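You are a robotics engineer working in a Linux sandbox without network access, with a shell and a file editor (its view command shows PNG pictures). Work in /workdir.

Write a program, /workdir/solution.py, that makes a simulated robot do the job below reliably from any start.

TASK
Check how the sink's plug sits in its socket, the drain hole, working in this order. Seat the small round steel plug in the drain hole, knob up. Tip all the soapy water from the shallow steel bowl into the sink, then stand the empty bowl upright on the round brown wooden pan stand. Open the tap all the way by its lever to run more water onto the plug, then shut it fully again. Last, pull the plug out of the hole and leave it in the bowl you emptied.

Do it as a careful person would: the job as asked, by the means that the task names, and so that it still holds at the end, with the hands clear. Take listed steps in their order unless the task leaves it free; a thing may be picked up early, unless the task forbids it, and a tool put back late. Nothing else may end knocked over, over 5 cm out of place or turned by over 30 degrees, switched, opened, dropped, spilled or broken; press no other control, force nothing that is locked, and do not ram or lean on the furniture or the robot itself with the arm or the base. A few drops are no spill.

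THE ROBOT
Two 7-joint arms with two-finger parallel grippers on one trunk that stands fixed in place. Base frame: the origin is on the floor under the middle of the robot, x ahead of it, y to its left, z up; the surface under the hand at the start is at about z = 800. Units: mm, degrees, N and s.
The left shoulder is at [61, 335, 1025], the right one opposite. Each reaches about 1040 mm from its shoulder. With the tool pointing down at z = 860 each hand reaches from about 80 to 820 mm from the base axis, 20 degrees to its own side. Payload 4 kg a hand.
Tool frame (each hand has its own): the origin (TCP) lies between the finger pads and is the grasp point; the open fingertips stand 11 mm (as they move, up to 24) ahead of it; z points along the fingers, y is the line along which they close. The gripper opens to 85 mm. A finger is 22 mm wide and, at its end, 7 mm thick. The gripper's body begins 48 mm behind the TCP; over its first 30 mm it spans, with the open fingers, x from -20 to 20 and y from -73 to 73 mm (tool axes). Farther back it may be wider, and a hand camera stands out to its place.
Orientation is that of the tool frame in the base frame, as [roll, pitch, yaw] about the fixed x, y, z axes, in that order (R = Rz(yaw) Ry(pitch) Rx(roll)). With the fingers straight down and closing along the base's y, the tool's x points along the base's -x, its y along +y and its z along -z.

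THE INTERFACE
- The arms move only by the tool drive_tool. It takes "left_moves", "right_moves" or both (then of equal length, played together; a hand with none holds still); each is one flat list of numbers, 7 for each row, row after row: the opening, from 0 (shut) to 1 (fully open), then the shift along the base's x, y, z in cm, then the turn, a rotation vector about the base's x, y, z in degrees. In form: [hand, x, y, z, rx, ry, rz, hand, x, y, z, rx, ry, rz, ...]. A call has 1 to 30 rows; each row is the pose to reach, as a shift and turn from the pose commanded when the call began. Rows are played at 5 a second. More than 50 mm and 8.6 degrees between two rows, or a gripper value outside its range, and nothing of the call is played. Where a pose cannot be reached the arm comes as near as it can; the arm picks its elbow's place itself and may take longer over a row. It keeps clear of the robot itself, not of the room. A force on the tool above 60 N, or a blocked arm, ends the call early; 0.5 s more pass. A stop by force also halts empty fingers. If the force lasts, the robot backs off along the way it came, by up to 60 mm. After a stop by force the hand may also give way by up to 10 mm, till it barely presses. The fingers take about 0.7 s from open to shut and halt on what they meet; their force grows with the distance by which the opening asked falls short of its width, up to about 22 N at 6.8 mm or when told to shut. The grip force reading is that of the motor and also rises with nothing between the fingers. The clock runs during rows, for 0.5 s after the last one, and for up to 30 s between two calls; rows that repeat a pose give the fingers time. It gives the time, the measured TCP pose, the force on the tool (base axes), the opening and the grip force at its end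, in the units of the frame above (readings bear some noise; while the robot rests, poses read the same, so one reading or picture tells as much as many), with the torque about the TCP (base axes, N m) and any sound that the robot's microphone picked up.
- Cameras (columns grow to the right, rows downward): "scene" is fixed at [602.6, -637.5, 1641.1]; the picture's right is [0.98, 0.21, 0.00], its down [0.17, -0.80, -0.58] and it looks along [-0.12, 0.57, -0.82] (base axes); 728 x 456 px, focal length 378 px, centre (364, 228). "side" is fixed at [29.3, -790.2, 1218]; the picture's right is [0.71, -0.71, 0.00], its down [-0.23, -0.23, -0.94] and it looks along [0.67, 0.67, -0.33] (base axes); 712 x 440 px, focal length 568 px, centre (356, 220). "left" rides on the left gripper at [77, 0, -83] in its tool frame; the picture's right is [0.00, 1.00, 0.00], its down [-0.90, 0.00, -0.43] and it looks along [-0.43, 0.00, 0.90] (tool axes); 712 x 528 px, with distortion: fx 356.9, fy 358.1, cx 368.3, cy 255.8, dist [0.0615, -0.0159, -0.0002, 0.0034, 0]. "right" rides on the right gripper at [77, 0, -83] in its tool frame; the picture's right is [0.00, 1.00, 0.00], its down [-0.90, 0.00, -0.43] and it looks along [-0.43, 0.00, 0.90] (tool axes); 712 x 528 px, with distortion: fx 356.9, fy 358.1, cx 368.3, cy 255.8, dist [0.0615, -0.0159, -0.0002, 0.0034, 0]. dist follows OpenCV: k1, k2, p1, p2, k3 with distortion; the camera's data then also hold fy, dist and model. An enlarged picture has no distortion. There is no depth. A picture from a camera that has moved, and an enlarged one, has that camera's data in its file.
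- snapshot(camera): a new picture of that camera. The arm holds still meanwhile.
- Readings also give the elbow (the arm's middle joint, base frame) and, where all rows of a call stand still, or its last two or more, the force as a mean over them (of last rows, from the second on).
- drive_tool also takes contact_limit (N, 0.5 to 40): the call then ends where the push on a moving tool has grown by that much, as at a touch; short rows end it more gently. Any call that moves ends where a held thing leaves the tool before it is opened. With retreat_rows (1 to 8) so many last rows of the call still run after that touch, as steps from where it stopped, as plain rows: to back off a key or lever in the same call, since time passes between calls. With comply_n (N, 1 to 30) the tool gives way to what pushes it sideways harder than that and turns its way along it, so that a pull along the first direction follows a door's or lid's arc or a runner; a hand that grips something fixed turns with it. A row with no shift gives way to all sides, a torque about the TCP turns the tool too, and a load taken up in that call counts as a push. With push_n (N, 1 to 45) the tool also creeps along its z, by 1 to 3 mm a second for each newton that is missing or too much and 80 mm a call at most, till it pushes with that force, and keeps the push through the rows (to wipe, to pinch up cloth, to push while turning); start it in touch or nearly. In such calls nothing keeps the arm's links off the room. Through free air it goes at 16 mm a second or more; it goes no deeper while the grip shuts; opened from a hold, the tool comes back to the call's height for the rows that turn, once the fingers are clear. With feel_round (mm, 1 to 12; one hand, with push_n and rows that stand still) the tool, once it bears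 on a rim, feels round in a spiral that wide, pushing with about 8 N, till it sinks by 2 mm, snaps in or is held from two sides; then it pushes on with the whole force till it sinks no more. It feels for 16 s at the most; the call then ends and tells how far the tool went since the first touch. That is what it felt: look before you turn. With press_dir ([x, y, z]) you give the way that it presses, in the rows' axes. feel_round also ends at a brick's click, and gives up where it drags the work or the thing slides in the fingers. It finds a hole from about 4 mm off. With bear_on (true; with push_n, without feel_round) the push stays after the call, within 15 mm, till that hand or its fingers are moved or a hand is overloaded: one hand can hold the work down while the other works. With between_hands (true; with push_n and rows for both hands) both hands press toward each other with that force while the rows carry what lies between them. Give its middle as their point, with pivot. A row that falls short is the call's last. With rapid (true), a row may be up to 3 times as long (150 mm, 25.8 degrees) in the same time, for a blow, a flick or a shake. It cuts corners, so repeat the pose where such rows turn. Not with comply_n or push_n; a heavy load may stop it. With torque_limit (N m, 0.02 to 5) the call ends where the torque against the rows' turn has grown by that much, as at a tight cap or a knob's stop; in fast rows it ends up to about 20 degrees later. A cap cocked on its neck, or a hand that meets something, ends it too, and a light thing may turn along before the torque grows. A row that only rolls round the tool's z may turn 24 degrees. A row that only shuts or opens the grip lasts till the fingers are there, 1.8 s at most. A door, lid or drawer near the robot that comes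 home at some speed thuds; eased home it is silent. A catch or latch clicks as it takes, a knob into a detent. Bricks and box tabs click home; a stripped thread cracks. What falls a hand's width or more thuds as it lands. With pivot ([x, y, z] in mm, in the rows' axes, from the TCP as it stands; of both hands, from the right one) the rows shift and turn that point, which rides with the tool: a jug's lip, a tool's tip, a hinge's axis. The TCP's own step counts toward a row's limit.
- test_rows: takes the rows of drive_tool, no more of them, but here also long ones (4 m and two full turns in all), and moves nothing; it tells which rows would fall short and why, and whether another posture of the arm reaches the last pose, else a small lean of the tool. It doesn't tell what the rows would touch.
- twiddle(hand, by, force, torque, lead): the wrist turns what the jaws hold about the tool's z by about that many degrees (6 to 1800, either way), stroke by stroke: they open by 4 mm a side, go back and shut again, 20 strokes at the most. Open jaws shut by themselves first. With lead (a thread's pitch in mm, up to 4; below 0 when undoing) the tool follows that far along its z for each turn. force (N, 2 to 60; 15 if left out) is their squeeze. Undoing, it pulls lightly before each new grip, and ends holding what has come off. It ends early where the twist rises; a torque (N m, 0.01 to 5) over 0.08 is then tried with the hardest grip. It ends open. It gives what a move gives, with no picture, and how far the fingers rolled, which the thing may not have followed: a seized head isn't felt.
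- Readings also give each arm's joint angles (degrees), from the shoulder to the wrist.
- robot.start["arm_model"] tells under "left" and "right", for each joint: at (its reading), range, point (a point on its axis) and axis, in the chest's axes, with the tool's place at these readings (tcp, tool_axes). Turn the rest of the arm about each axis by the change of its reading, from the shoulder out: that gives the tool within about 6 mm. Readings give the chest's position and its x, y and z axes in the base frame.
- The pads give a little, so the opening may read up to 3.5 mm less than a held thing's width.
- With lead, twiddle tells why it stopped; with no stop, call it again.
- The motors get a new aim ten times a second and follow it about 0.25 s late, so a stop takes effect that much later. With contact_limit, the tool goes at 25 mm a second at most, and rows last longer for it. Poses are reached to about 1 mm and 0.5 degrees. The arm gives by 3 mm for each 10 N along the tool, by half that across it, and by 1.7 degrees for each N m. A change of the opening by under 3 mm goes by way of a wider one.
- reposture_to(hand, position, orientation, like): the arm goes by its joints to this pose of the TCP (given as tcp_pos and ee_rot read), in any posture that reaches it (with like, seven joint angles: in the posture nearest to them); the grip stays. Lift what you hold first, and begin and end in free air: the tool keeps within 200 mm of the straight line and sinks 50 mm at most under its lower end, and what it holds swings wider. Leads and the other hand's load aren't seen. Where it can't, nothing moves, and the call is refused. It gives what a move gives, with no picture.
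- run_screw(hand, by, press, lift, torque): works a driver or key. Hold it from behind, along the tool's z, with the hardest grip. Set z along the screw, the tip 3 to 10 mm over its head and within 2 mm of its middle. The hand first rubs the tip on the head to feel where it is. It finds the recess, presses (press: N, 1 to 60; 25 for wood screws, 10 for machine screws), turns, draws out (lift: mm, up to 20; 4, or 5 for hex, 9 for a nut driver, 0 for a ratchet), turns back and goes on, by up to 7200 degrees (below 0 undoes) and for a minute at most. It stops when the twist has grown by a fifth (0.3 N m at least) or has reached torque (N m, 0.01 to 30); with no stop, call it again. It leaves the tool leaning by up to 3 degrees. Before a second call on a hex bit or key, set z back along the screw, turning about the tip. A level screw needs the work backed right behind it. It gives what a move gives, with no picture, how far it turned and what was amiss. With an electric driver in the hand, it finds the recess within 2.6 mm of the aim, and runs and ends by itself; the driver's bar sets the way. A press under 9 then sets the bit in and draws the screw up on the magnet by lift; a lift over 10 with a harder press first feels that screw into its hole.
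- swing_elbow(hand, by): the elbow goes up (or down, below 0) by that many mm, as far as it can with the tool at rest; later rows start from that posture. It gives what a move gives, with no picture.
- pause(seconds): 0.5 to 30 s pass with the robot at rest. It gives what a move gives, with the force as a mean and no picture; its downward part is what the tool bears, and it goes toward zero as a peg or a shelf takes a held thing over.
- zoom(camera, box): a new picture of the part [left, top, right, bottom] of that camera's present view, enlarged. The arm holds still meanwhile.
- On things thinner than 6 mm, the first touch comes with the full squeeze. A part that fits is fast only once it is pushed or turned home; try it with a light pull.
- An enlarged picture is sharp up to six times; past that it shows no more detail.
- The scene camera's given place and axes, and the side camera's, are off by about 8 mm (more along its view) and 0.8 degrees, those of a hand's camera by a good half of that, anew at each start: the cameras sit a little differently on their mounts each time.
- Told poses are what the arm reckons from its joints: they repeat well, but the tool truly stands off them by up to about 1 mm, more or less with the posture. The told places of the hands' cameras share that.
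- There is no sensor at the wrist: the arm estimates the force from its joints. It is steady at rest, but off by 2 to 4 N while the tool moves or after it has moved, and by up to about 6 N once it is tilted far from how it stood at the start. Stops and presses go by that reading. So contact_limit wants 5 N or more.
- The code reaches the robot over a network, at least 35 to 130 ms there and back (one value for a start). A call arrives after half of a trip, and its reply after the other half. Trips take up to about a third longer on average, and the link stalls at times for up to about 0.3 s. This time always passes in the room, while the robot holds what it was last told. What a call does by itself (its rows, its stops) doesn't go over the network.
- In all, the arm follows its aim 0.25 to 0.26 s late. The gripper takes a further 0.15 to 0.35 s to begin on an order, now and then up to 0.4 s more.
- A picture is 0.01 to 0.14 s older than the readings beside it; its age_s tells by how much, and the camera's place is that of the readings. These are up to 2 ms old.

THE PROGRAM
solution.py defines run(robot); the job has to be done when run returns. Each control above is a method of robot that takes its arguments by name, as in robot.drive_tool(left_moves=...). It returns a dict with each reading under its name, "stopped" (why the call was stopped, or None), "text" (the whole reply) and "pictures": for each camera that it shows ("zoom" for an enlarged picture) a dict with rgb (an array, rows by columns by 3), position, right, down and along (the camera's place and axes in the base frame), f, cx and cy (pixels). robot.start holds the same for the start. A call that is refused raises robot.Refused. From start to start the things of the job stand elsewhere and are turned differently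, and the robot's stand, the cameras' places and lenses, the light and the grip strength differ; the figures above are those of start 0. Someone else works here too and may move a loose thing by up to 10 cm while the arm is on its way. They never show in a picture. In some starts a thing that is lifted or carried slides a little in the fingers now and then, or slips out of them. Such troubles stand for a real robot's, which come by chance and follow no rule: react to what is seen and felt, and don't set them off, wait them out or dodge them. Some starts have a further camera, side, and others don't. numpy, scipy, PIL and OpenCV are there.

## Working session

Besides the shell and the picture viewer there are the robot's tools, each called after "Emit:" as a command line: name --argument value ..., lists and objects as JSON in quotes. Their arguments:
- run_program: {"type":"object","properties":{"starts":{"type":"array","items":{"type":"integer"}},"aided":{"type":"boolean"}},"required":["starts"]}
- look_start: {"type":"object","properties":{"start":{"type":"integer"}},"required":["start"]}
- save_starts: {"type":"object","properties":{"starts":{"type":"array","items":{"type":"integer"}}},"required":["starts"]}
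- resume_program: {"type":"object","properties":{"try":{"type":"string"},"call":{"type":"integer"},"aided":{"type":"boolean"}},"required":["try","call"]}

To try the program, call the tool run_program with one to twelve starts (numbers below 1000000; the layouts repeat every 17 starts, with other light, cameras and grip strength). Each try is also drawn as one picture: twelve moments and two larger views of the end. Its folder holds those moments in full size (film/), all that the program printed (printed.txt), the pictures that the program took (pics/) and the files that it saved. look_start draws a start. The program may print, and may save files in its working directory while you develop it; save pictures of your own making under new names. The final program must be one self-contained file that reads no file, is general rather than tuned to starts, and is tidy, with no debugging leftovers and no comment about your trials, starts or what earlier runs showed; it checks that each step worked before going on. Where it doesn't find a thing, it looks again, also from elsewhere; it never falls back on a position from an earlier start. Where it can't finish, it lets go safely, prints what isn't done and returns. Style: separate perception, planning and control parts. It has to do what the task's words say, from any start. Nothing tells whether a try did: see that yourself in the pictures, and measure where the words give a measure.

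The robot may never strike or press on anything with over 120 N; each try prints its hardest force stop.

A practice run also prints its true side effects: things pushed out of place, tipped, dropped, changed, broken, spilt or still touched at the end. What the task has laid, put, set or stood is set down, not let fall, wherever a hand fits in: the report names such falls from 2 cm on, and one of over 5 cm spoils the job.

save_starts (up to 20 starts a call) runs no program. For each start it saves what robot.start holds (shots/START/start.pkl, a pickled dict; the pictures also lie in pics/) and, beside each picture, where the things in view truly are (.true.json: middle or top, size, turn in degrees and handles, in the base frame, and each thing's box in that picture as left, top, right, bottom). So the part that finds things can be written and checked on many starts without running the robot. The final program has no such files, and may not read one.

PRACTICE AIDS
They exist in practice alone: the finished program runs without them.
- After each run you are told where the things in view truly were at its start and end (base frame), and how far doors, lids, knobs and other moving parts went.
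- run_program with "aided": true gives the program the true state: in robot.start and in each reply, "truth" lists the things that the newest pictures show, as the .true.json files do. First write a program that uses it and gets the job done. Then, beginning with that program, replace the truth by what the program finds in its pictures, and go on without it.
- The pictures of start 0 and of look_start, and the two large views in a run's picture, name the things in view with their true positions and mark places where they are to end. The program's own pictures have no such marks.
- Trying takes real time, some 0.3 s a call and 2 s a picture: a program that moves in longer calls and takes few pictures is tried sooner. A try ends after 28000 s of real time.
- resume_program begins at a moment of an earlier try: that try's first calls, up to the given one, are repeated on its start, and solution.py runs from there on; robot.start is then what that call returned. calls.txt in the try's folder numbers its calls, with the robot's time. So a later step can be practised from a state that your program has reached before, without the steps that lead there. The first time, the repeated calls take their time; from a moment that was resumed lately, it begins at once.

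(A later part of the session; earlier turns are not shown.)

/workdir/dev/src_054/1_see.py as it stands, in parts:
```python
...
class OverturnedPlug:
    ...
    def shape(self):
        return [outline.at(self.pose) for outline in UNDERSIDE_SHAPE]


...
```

Emit:
run_program --starts '[153,154,155,156,157,158,159,160,161,162,163,164]'

```text
start 153: the program ran to its end; ended at 296 s after 153 calls; force stops 0; side effects: none; picture: runs/054_start153/film.png
truly, at the start (base frame, mm): plug middle [605.0, 317.0, 813.0], turned -126.0 degrees; kitchen sink plug hole top [623.0, 0.0, 630.0], turned -90.0 degrees; steel bowl of soapy water middle [480.0, -390.0, 829.0], turned 43.0 degrees; sink bowl middle [595.0, 0.0, 642.0], turned -90.0 degrees; wooden pan stand middle [739.0, -367.0, 807.0], turned 80.0 degrees; tap lever middle [828.0, -60.0, 872.0], turned to 0.0 degrees (shut 0.0, open 40.0); tap spout middle [750.0, 0.0, 1072.0], turned to 0.0 degrees (shut 0.0, open 60.0)
truly, at the end (base frame, mm): plug middle [738.0, -360.0, 830.0], turned 158.0 degrees; kitchen sink plug hole top [623.0, 0.0, 630.0], turned -90.0 degrees; steel bowl of soapy water middle [740.0, -361.0, 842.0], turned -11.0 degrees; sink bowl middle [595.0, 0.0, 642.0], turned -90.0 degrees; wooden pan stand middle [739.0, -367.0, 807.0], turned 80.0 degrees; tap lever middle [828.0, -60.0, 872.0], turned to -0.0 degrees (shut 0.0, open 40.0); tap spout middle [750.0, 0.0, 1072.0], turned to -0.0 degrees (shut 0.0, open 60.0); washing-up liquid middle [875.0, 390.0, 912.0], turned -90.0 degrees
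truly, parts that move: tap lever turns from 0 (shut) to 40 (open) degrees: 0 at the start, 0 to 40 on the way, -0 at the end; tap spout turns from 0 (shut) to 60 (open) degrees: 0 at the start, 0 to 0 on the way, -0 at the end; kitchen scale tare button slides from 0 (shut) to 2 (open) mm: -0 at the start, -0 to -0 on the way, -0 at the end; dial turns from 0 (shut) to 355 (open) degrees: 0 at the start, 0 to 0 on the way, 0 at the end
Trouble in the step 'seat the plug in the drain': the fingers missed the plug
The job is done.

start 154: the program ran to its end; ended at 310 s after 155 calls; force stops 0; side effects: none; picture: runs/054_start154/film.png
truly, at the start (base frame, mm): plug middle [295.0, 402.0, 813.0], turned -4.0 degrees; kitchen sink plug hole top [573.0, 0.0, 630.0], turned -90.0 degrees; steel bowl of soapy water middle [331.0, -368.0, 829.0], turned 125.0 degrees; sink bowl middle [544.0, 0.0, 642.0], turned -90.0 degrees; wooden pan stand middle [684.0, -406.0, 807.0], turned 11.0 degrees; tap lever middle [778.0, -60.0, 872.0], turned to 0.0 degrees (shut 0.0, open 40.0); tap spout middle [700.0, 0.0, 1072.0], turned to 0.0 degrees (shut 0.0, open 60.0); kitchen scale middle [420.0, -630.0, 809.0], turned -90.0 degrees
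truly, at the end (base frame, mm): plug middle [691.0, -407.0, 830.0], turned -148.0 degrees; kitchen sink plug hole top [573.0, 0.0, 630.0], turned -90.0 degrees; steel bowl of soapy water middle [692.0, -406.0, 842.0], turned 19.0 degrees; sink bowl middle [544.0, 0.0, 642.0], turned -90.0 degrees; wooden pan stand middle [684.0, -406.0, 807.0], turned 11.0 degrees; tap lever middle [778.0, -60.0, 872.0], turned to -0.0 degrees (shut 0.0, open 40.0); tap spout middle [700.0, 0.0, 1072.0], turned to -0.0 degrees (shut 0.0, open 60.0); washing-up liquid middle [730.0, 442.0, 912.0], turned -90.0 degrees
truly, parts that move: tap lever turns from 0 (shut) to 40 (open) degrees: 0 at the start, 0 to 40 on the way, -0 at the end; tap spout turns from 0 (shut) to 60 (open) degrees: 0 at the start, 0 to 0 on the way, -0 at the end; kitchen scale tare button slides from 0 (shut) to 2 (open) mm: -0 at the start, -0 to -0 on the way, -0 at the end; dial turns from 0 (shut) to 355 (open) degrees: 0 at the start, 0 to 0 on the way, 0 at the end
The job is done.

start 155: the program ran to its end; ended at 292 s after 147 calls; force stops 0; side effects: none; picture: runs/054_start155/film.png
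truly, at the start (base frame, mm): plug middle [445.0, 420.0, 813.0], turned -86.0 degrees; kitchen sink plug hole top [623.0, 0.0, 630.0], turned -90.0 degrees; steel bowl of soapy water middle [528.0, -359.0, 829.0], turned -102.0 degrees; sink bowl middle [594.0, 0.0, 642.0], turned -90.0 degrees; wooden pan stand middle [825.0, -363.0, 807.0], turned -169.0 degrees; tap lever middle [828.0, -60.0, 872.0], turned to 0.0 degrees (shut 0.0, open 40.0); tap spout middle [750.0, 0.0, 1072.0], turned to 0.0 degrees (shut 0.0, open 60.0); kitchen scale middle [470.0, -630.0, 809.0], turned -90.0 degrees
truly, at the end (base frame, mm): plug middle [805.0, -363.0, 830.0], turned 176.0 degrees; kitchen sink plug hole top [623.0, 0.0, 630.0], turned -90.0 degrees; steel bowl of soapy water middle [808.0, -364.0, 842.0], turned -158.0 degrees; sink bowl middle [594.0, 0.0, 642.0], turned -90.0 degrees; wooden pan stand middle [825.0, -363.0, 807.0], turned -169.0 degrees; tap lever middle [828.0, -60.0, 872.0], turned to -0.0 degrees (shut 0.0, open 40.0); tap spout middle [750.0, 0.0, 1072.0], turned to -0.0 degrees (shut 0.0, open 60.0); washing-up liquid middle [780.0, 435.0, 912.0], turned -90.0 degrees
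truly, parts that move: tap lever turns from 0 (shut) to 40 (open) degrees: 0 at the start, 0 to 40 on the way, -0 at the end; tap spout turns from 0 (shut) to 60 (open) degrees: 0 at the start, 0 to 0 on the way, -0 at the end; kitchen scale tare button slides from 0 (shut) to 2 (open) mm: -0 at the start, -0 to -0 on the way, -0 at the end; dial turns from 0 (shut) to 355 (open) degrees: 0 at the start, 0 to 0 on the way, 0 at the end
The job is done.

start 156: the program ran to its end; ended at 284 s after 136 calls; force stops 0; side effects: none; picture: runs/054_start156/film.png
truly, at the start (base frame, mm): plug middle [461.0, 455.0, 813.0], turned 117.0 degrees; kitchen sink plug hole top [723.0, 0.0, 630.0], turned -90.0 degrees; steel bowl of soapy water middle [486.0, -415.0, 829.0], turned 95.0 degrees; sink bowl middle [694.0, 0.0, 642.0], turned -90.0 degrees; wooden pan stand middle [704.0, -412.0, 807.0], turned -126.0 degrees; tap lever middle [928.0, -60.0, 872.0], turned to 0.0 degrees (shut 0.0, open 40.0); tap spout middle [850.0, 0.0, 1072.0], turned to 0.0 degrees (shut 0.0, open 60.0)
truly, at the end (base frame, mm): plug middle [705.0, -412.0, 830.0], turned 41.0 degrees; kitchen sink plug hole top [723.0, 0.0, 630.0], turned -90.0 degrees; steel bowl of soapy water middle [704.0, -412.0, 842.0], turned 41.0 degrees; sink bowl middle [694.0, 0.0, 642.0], turned -90.0 degrees; wooden pan stand middle [704.0, -412.0, 806.0], turned -126.0 degrees; tap lever middle [928.0, -60.0, 872.0], turned to -0.0 degrees (shut 0.0, open 40.0); washing-up liquid middle [825.0, 390.0, 912.0], turned -90.0 degrees; tap spout middle [850.0, 0.0, 1072.0], turned to -0.0 degrees (shut 0.0, open 60.0)
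truly, parts that move: tap lever turns from 0 (shut) to 40 (open) degrees: 0 at the start, 0 to 40 on the way, -0 at the end; tap spout turns from 0 (shut) to 60 (open) degrees: 0 at the start, 0 to 0 on the way, -0 at the end; kitchen scale tare button slides from 0 (shut) to 2 (open) mm: -0 at the start, -0 to -0 on the way, -0 at the end; dial turns from 0 (shut) to 355 (open) degrees: 0 at the start, 0 to 0 on the way, 0 at the end
The job is done.

start 157: the program ran to its end; ended at 271 s after 136 calls; force stops 0; side effects: none; picture: runs/054_start157/film.png
truly, at the start (base frame, mm): plug middle [523.0, 457.0, 813.0], turned -101.0 degrees; kitchen sink plug hole top [723.0, 0.0, 630.0], turned -90.0 degrees; steel bowl of soapy water middle [609.0, -400.0, 829.0], turned -93.0 degrees; sink bowl middle [694.0, 0.0, 642.0], turned -90.0 degrees; wooden pan stand middle [867.0, -385.0, 807.0], turned -69.0 degrees; tap lever middle [928.0, -60.0, 872.0], turned to 0.0 degrees (shut 0.0, open 40.0)
truly, at the end (base frame, mm): plug middle [865.0, -383.0, 830.0], turned -174.0 degrees; kitchen sink plug hole top [723.0, 0.0, 630.0], turned -90.0 degrees; steel bowl of soapy water middle [867.0, -382.0, 842.0], turned -147.0 degrees; sink bowl middle [694.0, 0.0, 642.0], turned -90.0 degrees; wooden pan stand middle [867.0, -385.0, 807.0], turned -69.0 degrees; tap lever middle [928.0, -60.0, 872.0], turned to -0.0 degrees (shut 0.0, open 40.0); tap spout middle [850.0, 0.0, 1072.0], turned to -0.0 degrees (shut 0.0, open 60.0); washing-up liquid middle [909.0, 390.0, 912.0], turned -90.0 degrees
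truly, parts that move: tap lever turns from 0 (shut) to 40 (open) degrees: 0 at the start, 0 to 40 on the way, -0 at the end; tap spout turns from 0 (shut) to 60 (open) degrees: 0 at the start, 0 to 0 on the way, -0 at the end; kitchen scale tare button slides from 0 (shut) to 2 (open) mm: -0 at the start, -0 to -0 on the way, -0 at the end; dial turns from 0 (shut) to 355 (open) degrees: 0 at the start, 0 to 0 on the way, 0 at the end
The job is done.

start 158: the program ran to its end; ended at 299 s after 151 calls; force stops 0; side effects: none; picture: runs/054_start158/film.png
truly, at the start (base frame, mm): plug middle [610.0, 327.0, 813.0], turned 8.0 degrees; kitchen sink plug hole top [573.0, 0.0, 630.0], turned -90.0 degrees; steel bowl of soapy water middle [352.0, -386.0, 829.0], turned -168.0 degrees; sink bowl middle [544.0, 0.0, 642.0], turned -90.0 degrees; wooden pan stand middle [742.0, -361.0, 807.0], turned -115.0 degrees; tap lever middle [778.0, -60.0, 872.0], turned to 0.0 degrees (shut 0.0, open 40.0); tap spout middle [700.0, 0.0, 1072.0], turned to 0.0 degrees (shut 0.0, open 60.0); kitchen scale middle [420.0, -630.0, 809.0], turned -90.0 degrees
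truly, at the end (base frame, mm): plug middle [740.0, -362.0, 830.0], turned -71.0 degrees; kitchen sink plug hole top [573.0, 0.0, 630.0], turned -90.0 degrees; steel bowl of soapy water middle [741.0, -361.0, 842.0], turned 108.0 degrees; sink bowl middle [544.0, 0.0, 642.0], turned -90.0 degrees; wooden pan stand middle [742.0, -361.0, 807.0], turned -115.0 degrees; tap lever middle [778.0, -60.0, 872.0], turned to -0.0 degrees (shut 0.0, open 40.0); tap spout middle [700.0, 0.0, 1072.0], turned to -0.0 degrees (shut 0.0, open 60.0); washing-up liquid middle [770.0, 390.0, 912.0], turned -90.0 degrees
truly, parts that move: tap lever turns from 0 (shut) to 40 (open) degrees: 0 at the start, 0 to 40 on the way, -0 at the end; tap spout turns from 0 (shut) to 60 (open) degrees: 0 at the start, 0 to 0 on the way, -0 at the end; kitchen scale tare button slides from 0 (shut) to 2 (open) mm: -0 at the start, -0 to -0 on the way, -0 at the end; dial turns from 0 (shut) to 355 (open) degrees: 0 at the start, 0 to 0 on the way, 0 at the end
The job is done.

start 159: the program ran to its end; ended at 302 s after 150 calls; force stops 0; side effects: none; picture: runs/054_start159/film.png
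truly, at the start (base frame, mm): plug middle [458.0, 310.0, 813.0], turned -171.0 degrees; kitchen sink plug hole top [673.0, 0.0, 630.0], turned -90.0 degrees; steel bowl of soapy water middle [450.0, -392.0, 829.0], turned 113.0 degrees; sink bowl middle [644.0, 0.0, 642.0], turned -90.0 degrees; wooden pan stand middle [808.0, -373.0, 807.0], turned -71.0 degrees; tap lever middle [878.0, -60.0, 872.0], turned to 0.0 degrees (shut 0.0, open 40.0); tap spout middle [800.0, 0.0, 1072.0], turned to 0.0 degrees (shut 0.0, open 60.0); kitchen scale middle [520.0, -630.0, 809.0], turned -90.0 degrees
truly, at the end (base frame, mm): plug middle [813.0, -369.0, 830.0], turned 91.0 degrees; kitchen sink plug hole top [673.0, 0.0, 630.0], turned -90.0 degrees; steel bowl of soapy water middle [814.0, -369.0, 842.0], turned 57.0 degrees; sink bowl middle [644.0, 0.0, 642.0], turned -90.0 degrees; wooden pan stand middle [808.0, -373.0, 807.0], turned -71.0 degrees; tap lever middle [878.0, -60.0, 872.0], turned to -0.0 degrees (shut 0.0, open 40.0); washing-up liquid middle [758.0, 390.0, 912.0], turned -90.0 degrees; tap spout middle [800.0, 0.0, 1072.0], turned to -0.0 degrees (shut 0.0, open 60.0)
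truly, parts that move: tap lever turns from 0 (shut) to 40 (open) degrees: 0 at the start, 0 to 40 on the way, -0 at the end; tap spout turns from 0 (shut) to 60 (open) degrees: 0 at the start, 0 to 0 on the way, -0 at the end; kitchen scale tare button slides from 0 (shut) to 2 (open) mm: -0 at the start, -0 to -0 on the way, -0 at the end; dial turns from 0 (shut) to 355 (open) degrees: 0 at the start, 0 to 0 on the way, 0 at the end
The job is done.

start 160: the program ran to its end; ended at 287 s after 146 calls; force stops 0; side effects: none; picture: runs/054_start160/film.png
truly, at the start (base frame, mm): plug middle [533.0, 316.0, 813.0], turned 88.0 degrees; kitchen sink plug hole top [623.0, 0.0, 630.0], turned -90.0 degrees; steel bowl of soapy water middle [480.0, -354.0, 829.0], turned -91.0 degrees; sink bowl middle [594.0, 0.0, 642.0], turned -90.0 degrees; wooden pan stand middle [809.0, -424.0, 807.0], turned -69.0 degrees; tap lever middle [828.0, -60.0, 872.0], turned to 0.0 degrees (shut 0.0, open 40.0); tap spout middle [750.0, 0.0, 1072.0], turned to 0.0 degrees (shut 0.0, open 60.0); kitchen scale middle [470.0, -630.0, 809.0], turned -90.0 degrees; kitchen scale tare button middle [384.0, -685.0, 819.0], slid to -0.0 (shut 0.0, open 2.0)
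truly, at the end (base frame, mm): plug middle [807.0, -425.0, 830.0], turned 13.0 degrees; kitchen sink plug hole top [623.0, 0.0, 630.0], turned -90.0 degrees; steel bowl of soapy water middle [807.0, -425.0, 842.0], turned -147.0 degrees; sink bowl middle [594.0, 0.0, 642.0], turned -90.0 degrees; wooden pan stand middle [809.0, -424.0, 807.0], turned -69.0 degrees; tap lever middle [828.0, -60.0, 872.0], turned to -0.0 degrees (shut 0.0, open 40.0); washing-up liquid middle [748.0, 390.0, 912.0], turned -90.0 degrees; tap spout middle [750.0, 0.0, 1072.0], turned to 0.0 degrees (shut 0.0, open 60.0)
truly, parts that move: tap lever turns from 0 (shut) to 40 (open) degrees: 0 at the start, 0 to 40 on the way, -0 at the end; tap spout turns from 0 (shut) to 60 (open) degrees: 0 at the start, 0 to 0 on the way, 0 at the end; kitchen scale tare button slides from 0 (shut) to 2 (open) mm: -0 at the start, -0 to -0 on the way, -0 at the end; dial turns from 0 (shut) to 355 (open) degrees: 0 at the start, 0 to 0 on the way, 0 at the end
The job is done.

start 161: the program ran to its end; ended at 322 s after 161 calls; force stops 0; side effects: none; picture: runs/054_start161/film.png
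truly, at the start (base frame, mm): plug middle [364.0, 405.0, 813.0], turned 160.0 degrees; kitchen sink plug hole top [673.0, 0.0, 630.0], turned -90.0 degrees; steel bowl of soapy water middle [440.0, -408.0, 829.0], turned -113.0 degrees; sink bowl middle [644.0, 0.0, 642.0], turned -90.0 degrees; wooden pan stand middle [669.0, -348.0, 807.0], turned -41.0 degrees; tap lever middle [878.0, -60.0, 872.0], turned to 0.0 degrees (shut 0.0, open 40.0); tap spout middle [800.0, 0.0, 1072.0], turned to 0.0 degrees (shut 0.0, open 60.0)
truly, at the end (base frame, mm): plug middle [674.0, -346.0, 830.0], turned 41.0 degrees; kitchen sink plug hole top [673.0, 0.0, 630.0], turned -90.0 degrees; steel bowl of soapy water middle [670.0, -346.0, 842.0], turned 178.0 degrees; sink bowl middle [644.0, 0.0, 642.0], turned -90.0 degrees; wooden pan stand middle [669.0, -348.0, 806.0], turned -41.0 degrees; tap lever middle [878.0, -60.0, 872.0], turned to -0.0 degrees (shut 0.0, open 40.0); washing-up liquid middle [752.0, 390.0, 912.0], turned -90.0 degrees; tap spout middle [800.0, 0.0, 1072.0], turned to 0.0 degrees (shut 0.0, open 60.0)
truly, parts that move: tap lever turns from 0 (shut) to 40 (open) degrees: 0 at the start, 0 to 40 on the way, -0 at the end; tap spout turns from 0 (shut) to 60 (open) degrees: 0 at the start, 0 to 0 on the way, 0 at the end; kitchen scale tare button slides from 0 (shut) to 2 (open) mm: -0 at the start, -0 to -0 on the way, -0 at the end; dial turns from 0 (shut) to 355 (open) degrees: 0 at the start, 0 to 0 on the way, 0 at the end; right sink cupboard door turns from 0 (shut) to 94 (open) degrees: 0 at the start, 0 to 0 on the way, 0 at the end
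Trouble in the step 'pull the plug and leave it in the bowl': the fingers missed the plug
The job is done.

start 162: the program ran to its end; ended at 282 s after 141 calls; force stops 0; side effects: none; picture: runs/054_start162/film.png
truly, at the start (base frame, mm): plug middle [457.0, 386.0, 813.0], turned -2.0 degrees; kitchen sink plug hole top [623.0, 0.0, 630.0], turned -90.0 degrees; steel bowl of soapy water middle [391.0, -397.0, 829.0], turned -100.0 degrees; sink bowl middle [594.0, 0.0, 642.0], turned -90.0 degrees; wooden pan stand middle [679.0, -416.0, 807.0], turned -25.0 degrees; tap lever middle [828.0, -60.0, 872.0], turned to 0.0 degrees (shut 0.0, open 40.0); tap spout middle [750.0, 0.0, 1072.0], turned to 0.0 degrees (shut 0.0, open 60.0)
truly, at the end (base frame, mm): plug middle [678.0, -415.0, 830.0], turned -97.0 degrees; kitchen sink plug hole top [623.0, 0.0, 630.0], turned -90.0 degrees; steel bowl of soapy water middle [678.0, -415.0, 842.0], turned 175.0 degrees; sink bowl middle [594.0, 0.0, 642.0], turned -90.0 degrees; wooden pan stand middle [679.0, -416.0, 806.0], turned -25.0 degrees; tap lever middle [828.0, -60.0, 872.0], turned to 0.0 degrees (shut 0.0, open 40.0); washing-up liquid middle [711.0, 390.0, 912.0], turned -90.0 degrees; tap spout middle [750.0, 0.0, 1072.0], turned to -0.0 degrees (shut 0.0, open 60.0)
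truly, parts that move: tap lever turns from 0 (shut) to 40 (open) degrees: 0 at the start, 0 to 40 on the way, 0 at the end; tap spout turns from 0 (shut) to 60 (open) degrees: 0 at the start, 0 to 0 on the way, -0 at the end; kitchen scale tare button slides from 0 (shut) to 2 (open) mm: -0 at the start, -0 to -0 on the way, -0 at the end; dial turns from 0 (shut) to 355 (open) degrees: 0 at the start, 0 to 0 on the way, 0 at the end
The job is done.

start 163: the program ran to its end; ended at 275 s after 138 calls; force stops 0; side effects: none; picture: runs/054_start163/film.png
truly, at the start (base frame, mm): plug middle [648.0, 378.0, 813.0], turned 135.0 degrees; kitchen sink plug hole top [623.0, 0.0, 630.0], turned -90.0 degrees; steel bowl of soapy water middle [467.0, -398.0, 829.0], turned 10.0 degrees; sink bowl middle [594.0, 0.0, 642.0], turned -90.0 degrees; wooden pan stand middle [706.0, -400.0, 807.0], turned -11.0 degrees; tap lever middle [828.0, -60.0, 872.0], turned to 0.0 degrees (shut 0.0, open 40.0); tap spout middle [750.0, 0.0, 1072.0], turned to 0.0 degrees (shut 0.0, open 60.0); kitchen scale middle [470.0, -630.0, 809.0], turned -90.0 degrees; sponge middle [675.0, -610.0, 816.0]; kitchen scale tare button middle [384.0, -685.0, 819.0], slid to -0.0 (shut 0.0, open 2.0)
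truly, at the end (base frame, mm): plug middle [707.0, -397.0, 830.0], turned 40.0 degrees; kitchen sink plug hole top [623.0, 0.0, 630.0], turned -90.0 degrees; steel bowl of soapy water middle [707.0, -399.0, 842.0], turned -45.0 degrees; sink bowl middle [594.0, 0.0, 642.0], turned -90.0 degrees; wooden pan stand middle [706.0, -400.0, 806.0], turned -11.0 degrees; tap lever middle [828.0, -60.0, 872.0], turned to 0.1 degrees (shut 0.0, open 40.0); tap spout middle [750.0, 0.0, 1072.0], turned to 0.0 degrees (shut 0.0, open 60.0); washing-up liquid middle [829.0, 390.0, 912.0], turned -90.0 degrees
truly, parts that move: tap lever turns from 0 (shut) to 40 (open) degrees: 0 at the start, 0 to 40 on the way, 0.1 at the end; tap spout turns from 0 (shut) to 60 (open) degrees: 0 at the start, 0 to 0 on the way, 0 at the end; kitchen scale tare button slides from 0 (shut) to 2 (open) mm: -0 at the start, -0 to -0 on the way, -0 at the end; dial turns from 0 (shut) to 355 (open) degrees: 0 at the start, 0 to 0 on the way, 0 at the end
The job is done.

start 164: the program ran to its end; ended at 304 s after 151 calls; force stops 0; side effects: none; picture: runs/054_start164/film.png
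truly, at the start (base frame, mm): plug middle [587.0, 414.0, 813.0], turned -164.0 degrees; kitchen sink plug hole top [573.0, 0.0, 630.0], turned -90.0 degrees; steel bowl of soapy water middle [389.0, -348.0, 829.0], turned 68.0 degrees; sink bowl middle [544.0, 0.0, 642.0], turned -90.0 degrees; wooden pan stand middle [686.0, -397.0, 807.0], turned 82.0 degrees; tap lever middle [778.0, -60.0, 872.0], turned to 0.0 degrees (shut 0.0, open 40.0); tap spout middle [700.0, 0.0, 1072.0], turned to 0.0 degrees (shut 0.0, open 60.0)
truly, at the end (base frame, mm): plug middle [685.0, -395.0, 830.0], turned 113.0 degrees; kitchen sink plug hole top [573.0, 0.0, 630.0], turned -90.0 degrees; steel bowl of soapy water middle [685.0, -395.0, 842.0], turned -35.0 degrees; sink bowl middle [544.0, 0.0, 642.0], turned -90.0 degrees; wooden pan stand middle [686.0, -397.0, 806.0], turned 82.0 degrees; tap lever middle [778.0, -60.0, 872.0], turned to -0.0 degrees (shut 0.0, open 40.0); tap spout middle [700.0, 0.0, 1072.0], turned to 0.0 degrees (shut 0.0, open 60.0); washing-up liquid middle [821.0, 390.0, 912.0], turned -90.0 degrees
truly, parts that move: tap lever turns from 0 (shut) to 40 (open) degrees: 0 at the start, 0 to 40 on the way, -0 at the end; tap spout turns from 0 (shut) to 60 (open) degrees: 0 at the start, 0 to 0 on the way, 0 at the end; dial turns from 0 (shut) to 355 (open) degrees: 0 at the start, 0 to 0 on the way, 0 at the end
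The job is done.
```

View /workdir/runs/054_start153/film.png

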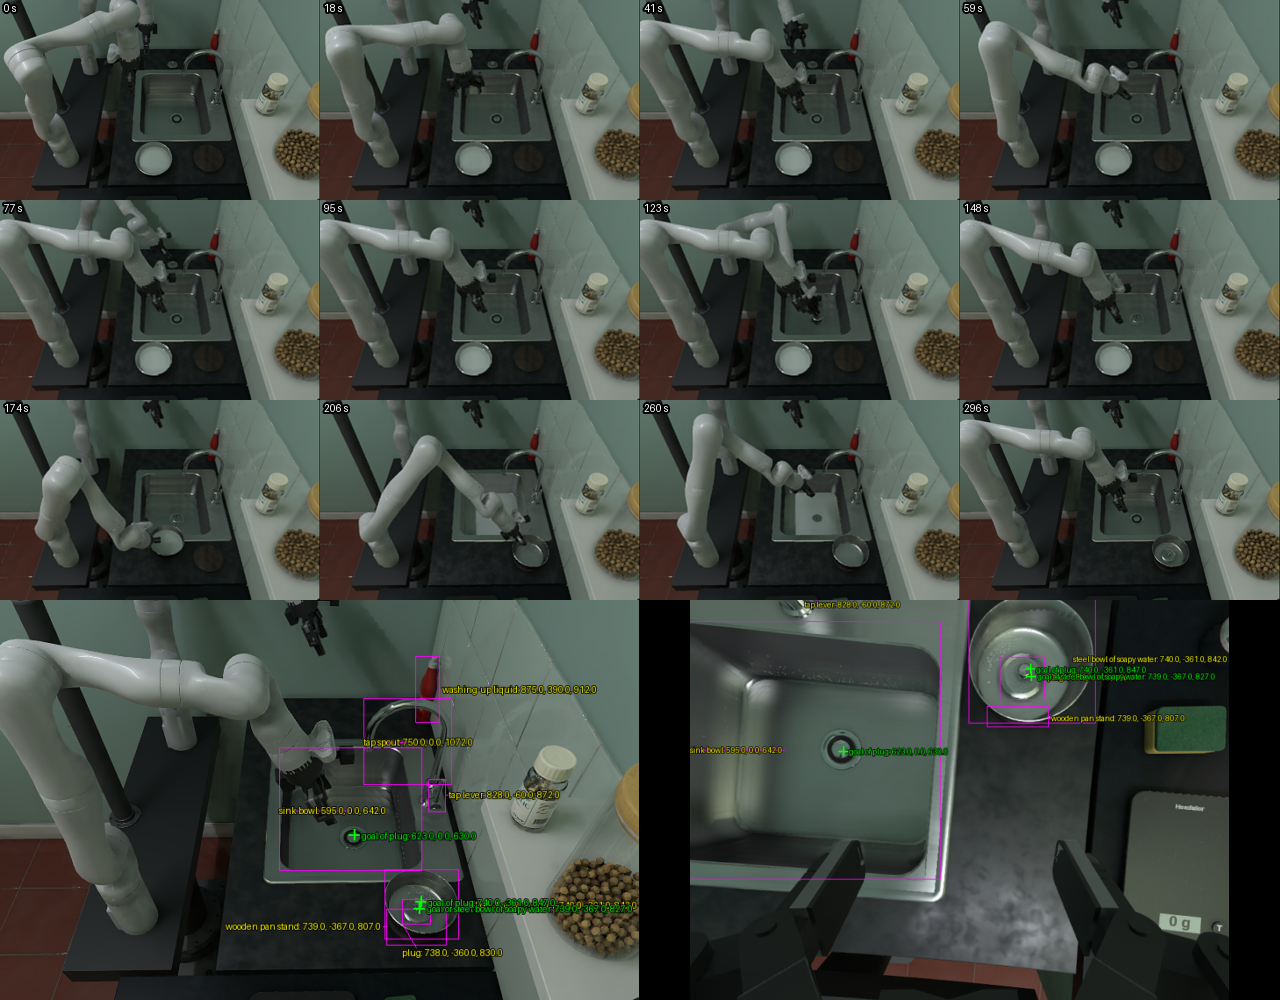

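View /workdir/runs/054_start161/film.png

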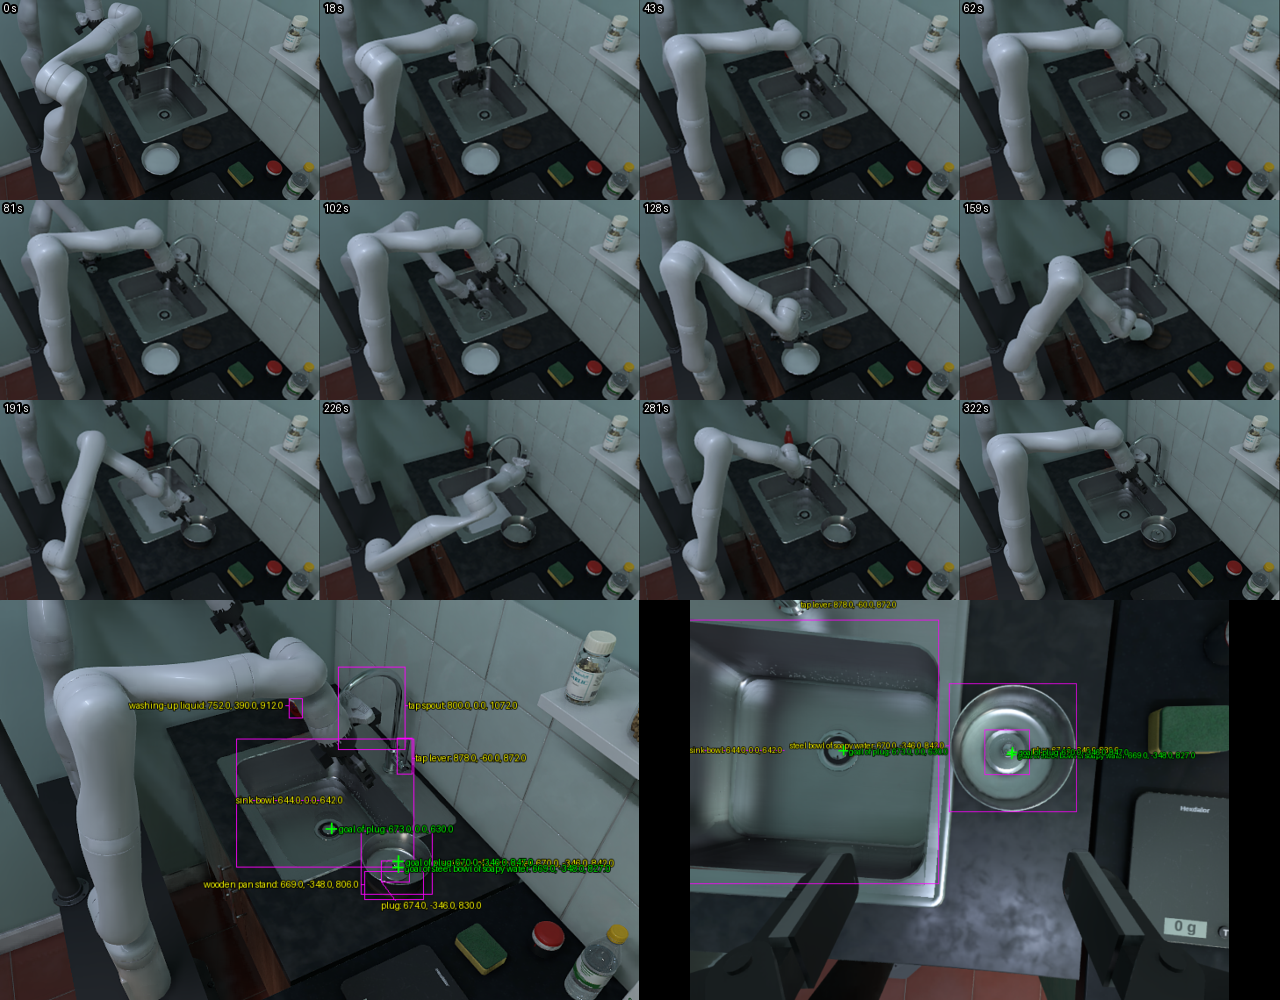

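```bash
cd /workdir; ls runs/054_start153 runs/054_start153/pics runs/054_start153/film; cut -c1-170 runs/054_start153/calls.txt | sed -n 1,70p
```

```text
runs/054_start153:
calls.txt
film
film.png
pics
printed.txt
solution.py

runs/054_start153/film:
00_0s.png
01_18s.png
02_41s.png
03_59s.png
04_77s.png
05_95s.png
06_123s.png
07_148s.png
08_174s.png
09_206s.png
10_260s.png
11_296s.png

runs/054_start153/pics:
000_left.json
000_left.png
000_right.json
000_right.png
000_scene.json
000_scene.png
000_side.json
000_side.png
009_left.json
009_left.png
018_right.json
018_right.png
026_left.json
026_left.png
040_right.json
040_right.png
049_left.json
049_left.png
056_left.json
056_left.png
070_left.json
070_left.png
077_left.json
077_left.png
090_left.json
090_left.png
098_right.json
098_right.png
099_right.json
099_right.png
100_left.json
100_left.png
109_right.json
109_right.png
131_right.json
131_right.png
135_right.json
135_right.png
136_right.json
136_right.png
137_left.json
137_left.png
148_left.json
148_left.png
158_left.json
158_left.png
159_right.json
159_right.png
160_right.json
160_right.png
166_right.json
166_right.png
169_right.json
169_right.png
176_right.json
176_right.png
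181_right.json
181_right.png
187_right.json
187_right.png
188_right.json
188_right.png
1 2.9 s reposture_to
2 4.8 s reposture_to
3 6.8 s reposture_to
4 8.7 s reposture_to
5 10.7 s reposture_to
6 12.6 s reposture_to
7 12.6 s snapshot
8 14.6 s reposture_to
9 16.5 s reposture_to
10 18.4 s reposture_to
11 20.4 s reposture_to
12 22.3 s reposture_to
13 24.2 s reposture_to
14 24.3 s snapshot
15 27.8 s reposture_to
16 29.7 s reposture_to
17 31.6 s reposture_to
18 33.6 s reposture_to
19 35.5 s reposture_to
20 35.6 s snapshot
21 37.5 s reposture_to
22 39.5 s reposture_to
23 41.4 s reposture_to
24 43.3 s reposture_to
25 45.2 s reposture_to
26 47.1 s reposture_to
27 49.0 s reposture_to
28 51.0 s reposture_to
29 52.9 s reposture_to
30 54.8 s reposture_to
31 54.8 s snapshot
32 56.8 s reposture_to
33 58.8 s reposture_to
34 60.7 s reposture_to
35 62.6 s reposture_to
36 64.5 s reposture_to
37 66.2 s reposture_to
38 66.3 s snapshot
39 70.3 s reposture_to
40 72.4 s reposture_to
41 74.4 s reposture_to
42 76.6 s drive_tool
43 76.6 s snapshot
44 79.7 s drive_tool
45 81.8 s drive_tool
46 83.3 s drive_tool
47 84.7 s drive_tool
48 86.7 s drive_tool
49 88.7 s reposture_to
50 90.7 s reposture_to
51 92.8 s reposture_to
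52 94.8 s reposture_to
53 96.7 s drive_tool
54 96.7 s snapshot
55 101.3 s reposture_to
56 103.3 s reposture_to
57 105.3 s reposture_to
58 107.4 s drive_tool
59 107.5 s snapshot
60 110.5 s drive_tool
61 112.6 s drive_tool
62 114.5 s drive_tool
63 116.0 s drive_tool
64 122.5 s drive_tool
65 123.7 s drive_tool
66 125.7 s drive_tool
67 126.8 s drive_tool
68 129.2 s drive_tool
69 129.2 s snapshot
70 131.6 s drive_tool
```

```bash
cd /workdir; ls runs/054_start161/pics | grep png | tr '\n' ' '; echo; cut -c1-100 runs/054_start161/calls.txt | sed -n 118,161p | tr '\n' ';'
python - <<'E'
import cv2, numpy as np, glob
def sheet(files,out,cols=4,w=400):
    ims=[]
    for f in files:
        im=cv2.imread(f); im=cv2.resize(im,(w,int(w*im.shape[0]/im.shape[1])),interpolation=cv2.INTER_AREA)
        im=np.clip(im*1.4,0,255).astype(np.uint8)
        cv2.putText(im,f.split('_start')[1].replace('/pics/',' '),(4,14),0,0.5,(0,255,255),1)
        ims.append(im)
    while len(ims)%cols: ims.append(ims[0]*0)
    cv2.imwrite(out,np.vstack([np.hstack(ims[i:i+cols]) for i in range(0,len(ims),cols)]))
a=['runs/054_start153/pics/%s.png'%n for n in ('049_left','056_left','070_left','077_left')]
b=sorted(glob.glob('runs/054_start161/pics/*_right.png'))[-12:-4]
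sheet(a+b,'view/miss054.png')
E
```

```text
000_left.png 000_right.png 000_scene.png 000_side.png 008_left.png 017_right.png 023_left.png 035_right.png 041_left.png 051_left.png 066_left.png 075_right.png 076_right.png 077_left.png 086_right.png 113_right.png 119_right.png 120_right.png 121_left.png 131_left.png 142_left.png 143_right.png 144_right.png 149_right.png 152_right.png 167_right.png 168_right.png 174_right.png 177_right.png 184_right.png 190_right.png 195_right.png 196_right.png 
118 247.7 s reposture_to;119 247.8 s snapshot;120 248.8 s reposture_to;121 251.1 s drive_tool;122 251.2 s snapshot;123 253.3 s drive_tool;124 255.5 s drive_tool;125 256.9 s drive_tool;126 258.3 s drive_tool;127 260.3 s drive_tool;128 262.4 s drive_tool;129 264.5 s drive_tool;130 266.8 s reposture_to;131 269.0 s reposture_to;132 271.2 s reposture_to;133 274.1 s reposture_to;134 276.2 s drive_tool;135 276.3 s snapshot;136 277.2 s snapshot;137 279.5 s reposture_to;138 281.4 s reposture_to;139 283.3 s reposture_to;140 285.2 s reposture_to;141 285.3 s snapshot;142 288.2 s reposture_to;143 290.4 s drive_tool;144 290.5 s snapshot;145 292.6 s drive_tool;146 294.9 s drive_tool;147 296.6 s drive_tool;148 298.2 s drive_tool;149 304.8 s drive_tool;150 304.9 s snapshot;151 307.1 s drive_tool;152 309.2 s drive_tool;153 310.6 s drive_tool;154 313.4 s drive_tool;155 313.6 s snapshot;156 315.8 s reposture_to;157 317.6 s reposture_to;158 319.4 s reposture_to;159 321.3 s drive_tool;160 321.4 s snapshot;161 322.1 s snapshot;
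```

View /workdir/view/miss054.png

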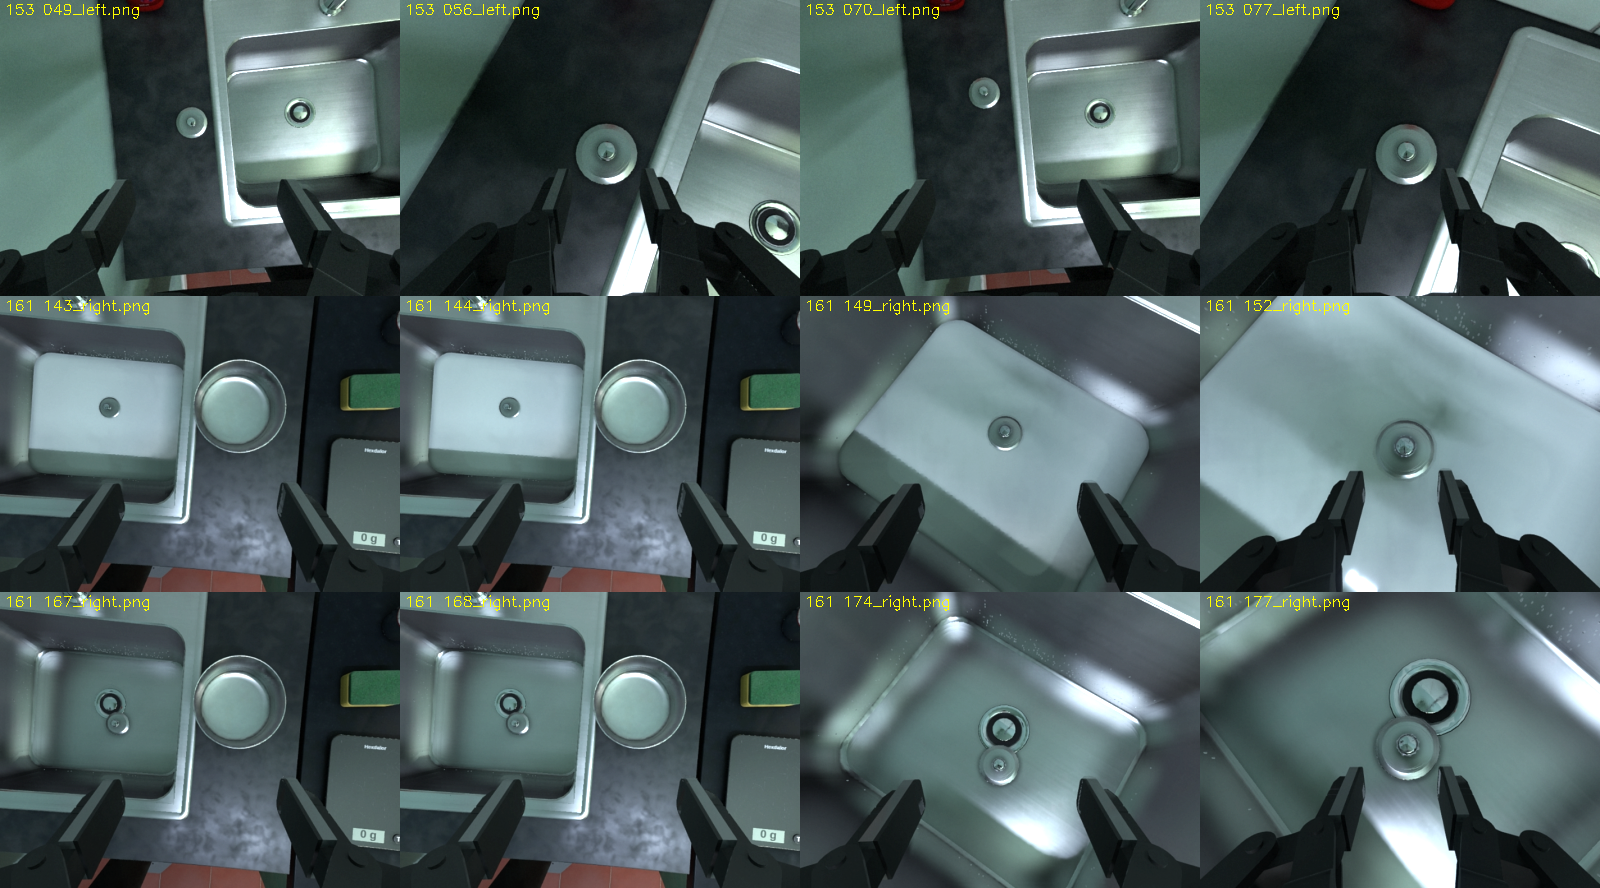

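```bash
cd /workdir; python - <<'E'
import cv2, numpy as np, glob
def tile(f,w=300):
    im=cv2.imread(f); im=cv2.resize(im,(w,int(w*im.shape[0]/im.shape[1])),interpolation=cv2.INTER_AREA)
    im=np.clip(im*(110/max(im.mean(),1)),0,255).astype(np.uint8)
    cv2.putText(im,f.split('_start')[1].replace('/pics/',' ')[:-4],(4,14),0,0.45,(0,255,255),1)
    return im
rows=[]
for s in range(153,165):
    L=sorted(glob.glob(f'runs/054_start{s}/pics/*_left.png')); R=sorted(glob.glob(f'runs/054_start{s}/pics/*_right.png'))
    rows.append(np.hstack([tile(f) for f in (L[-5],L[-2],L[-1],R[-3],R[-1])]))
cv2.imwrite('view/all054a.png',np.vstack(rows[:6])); cv2.imwrite('view/all054b.png',np.vstack(rows[6:]))
E
```

```text
(no output)
```

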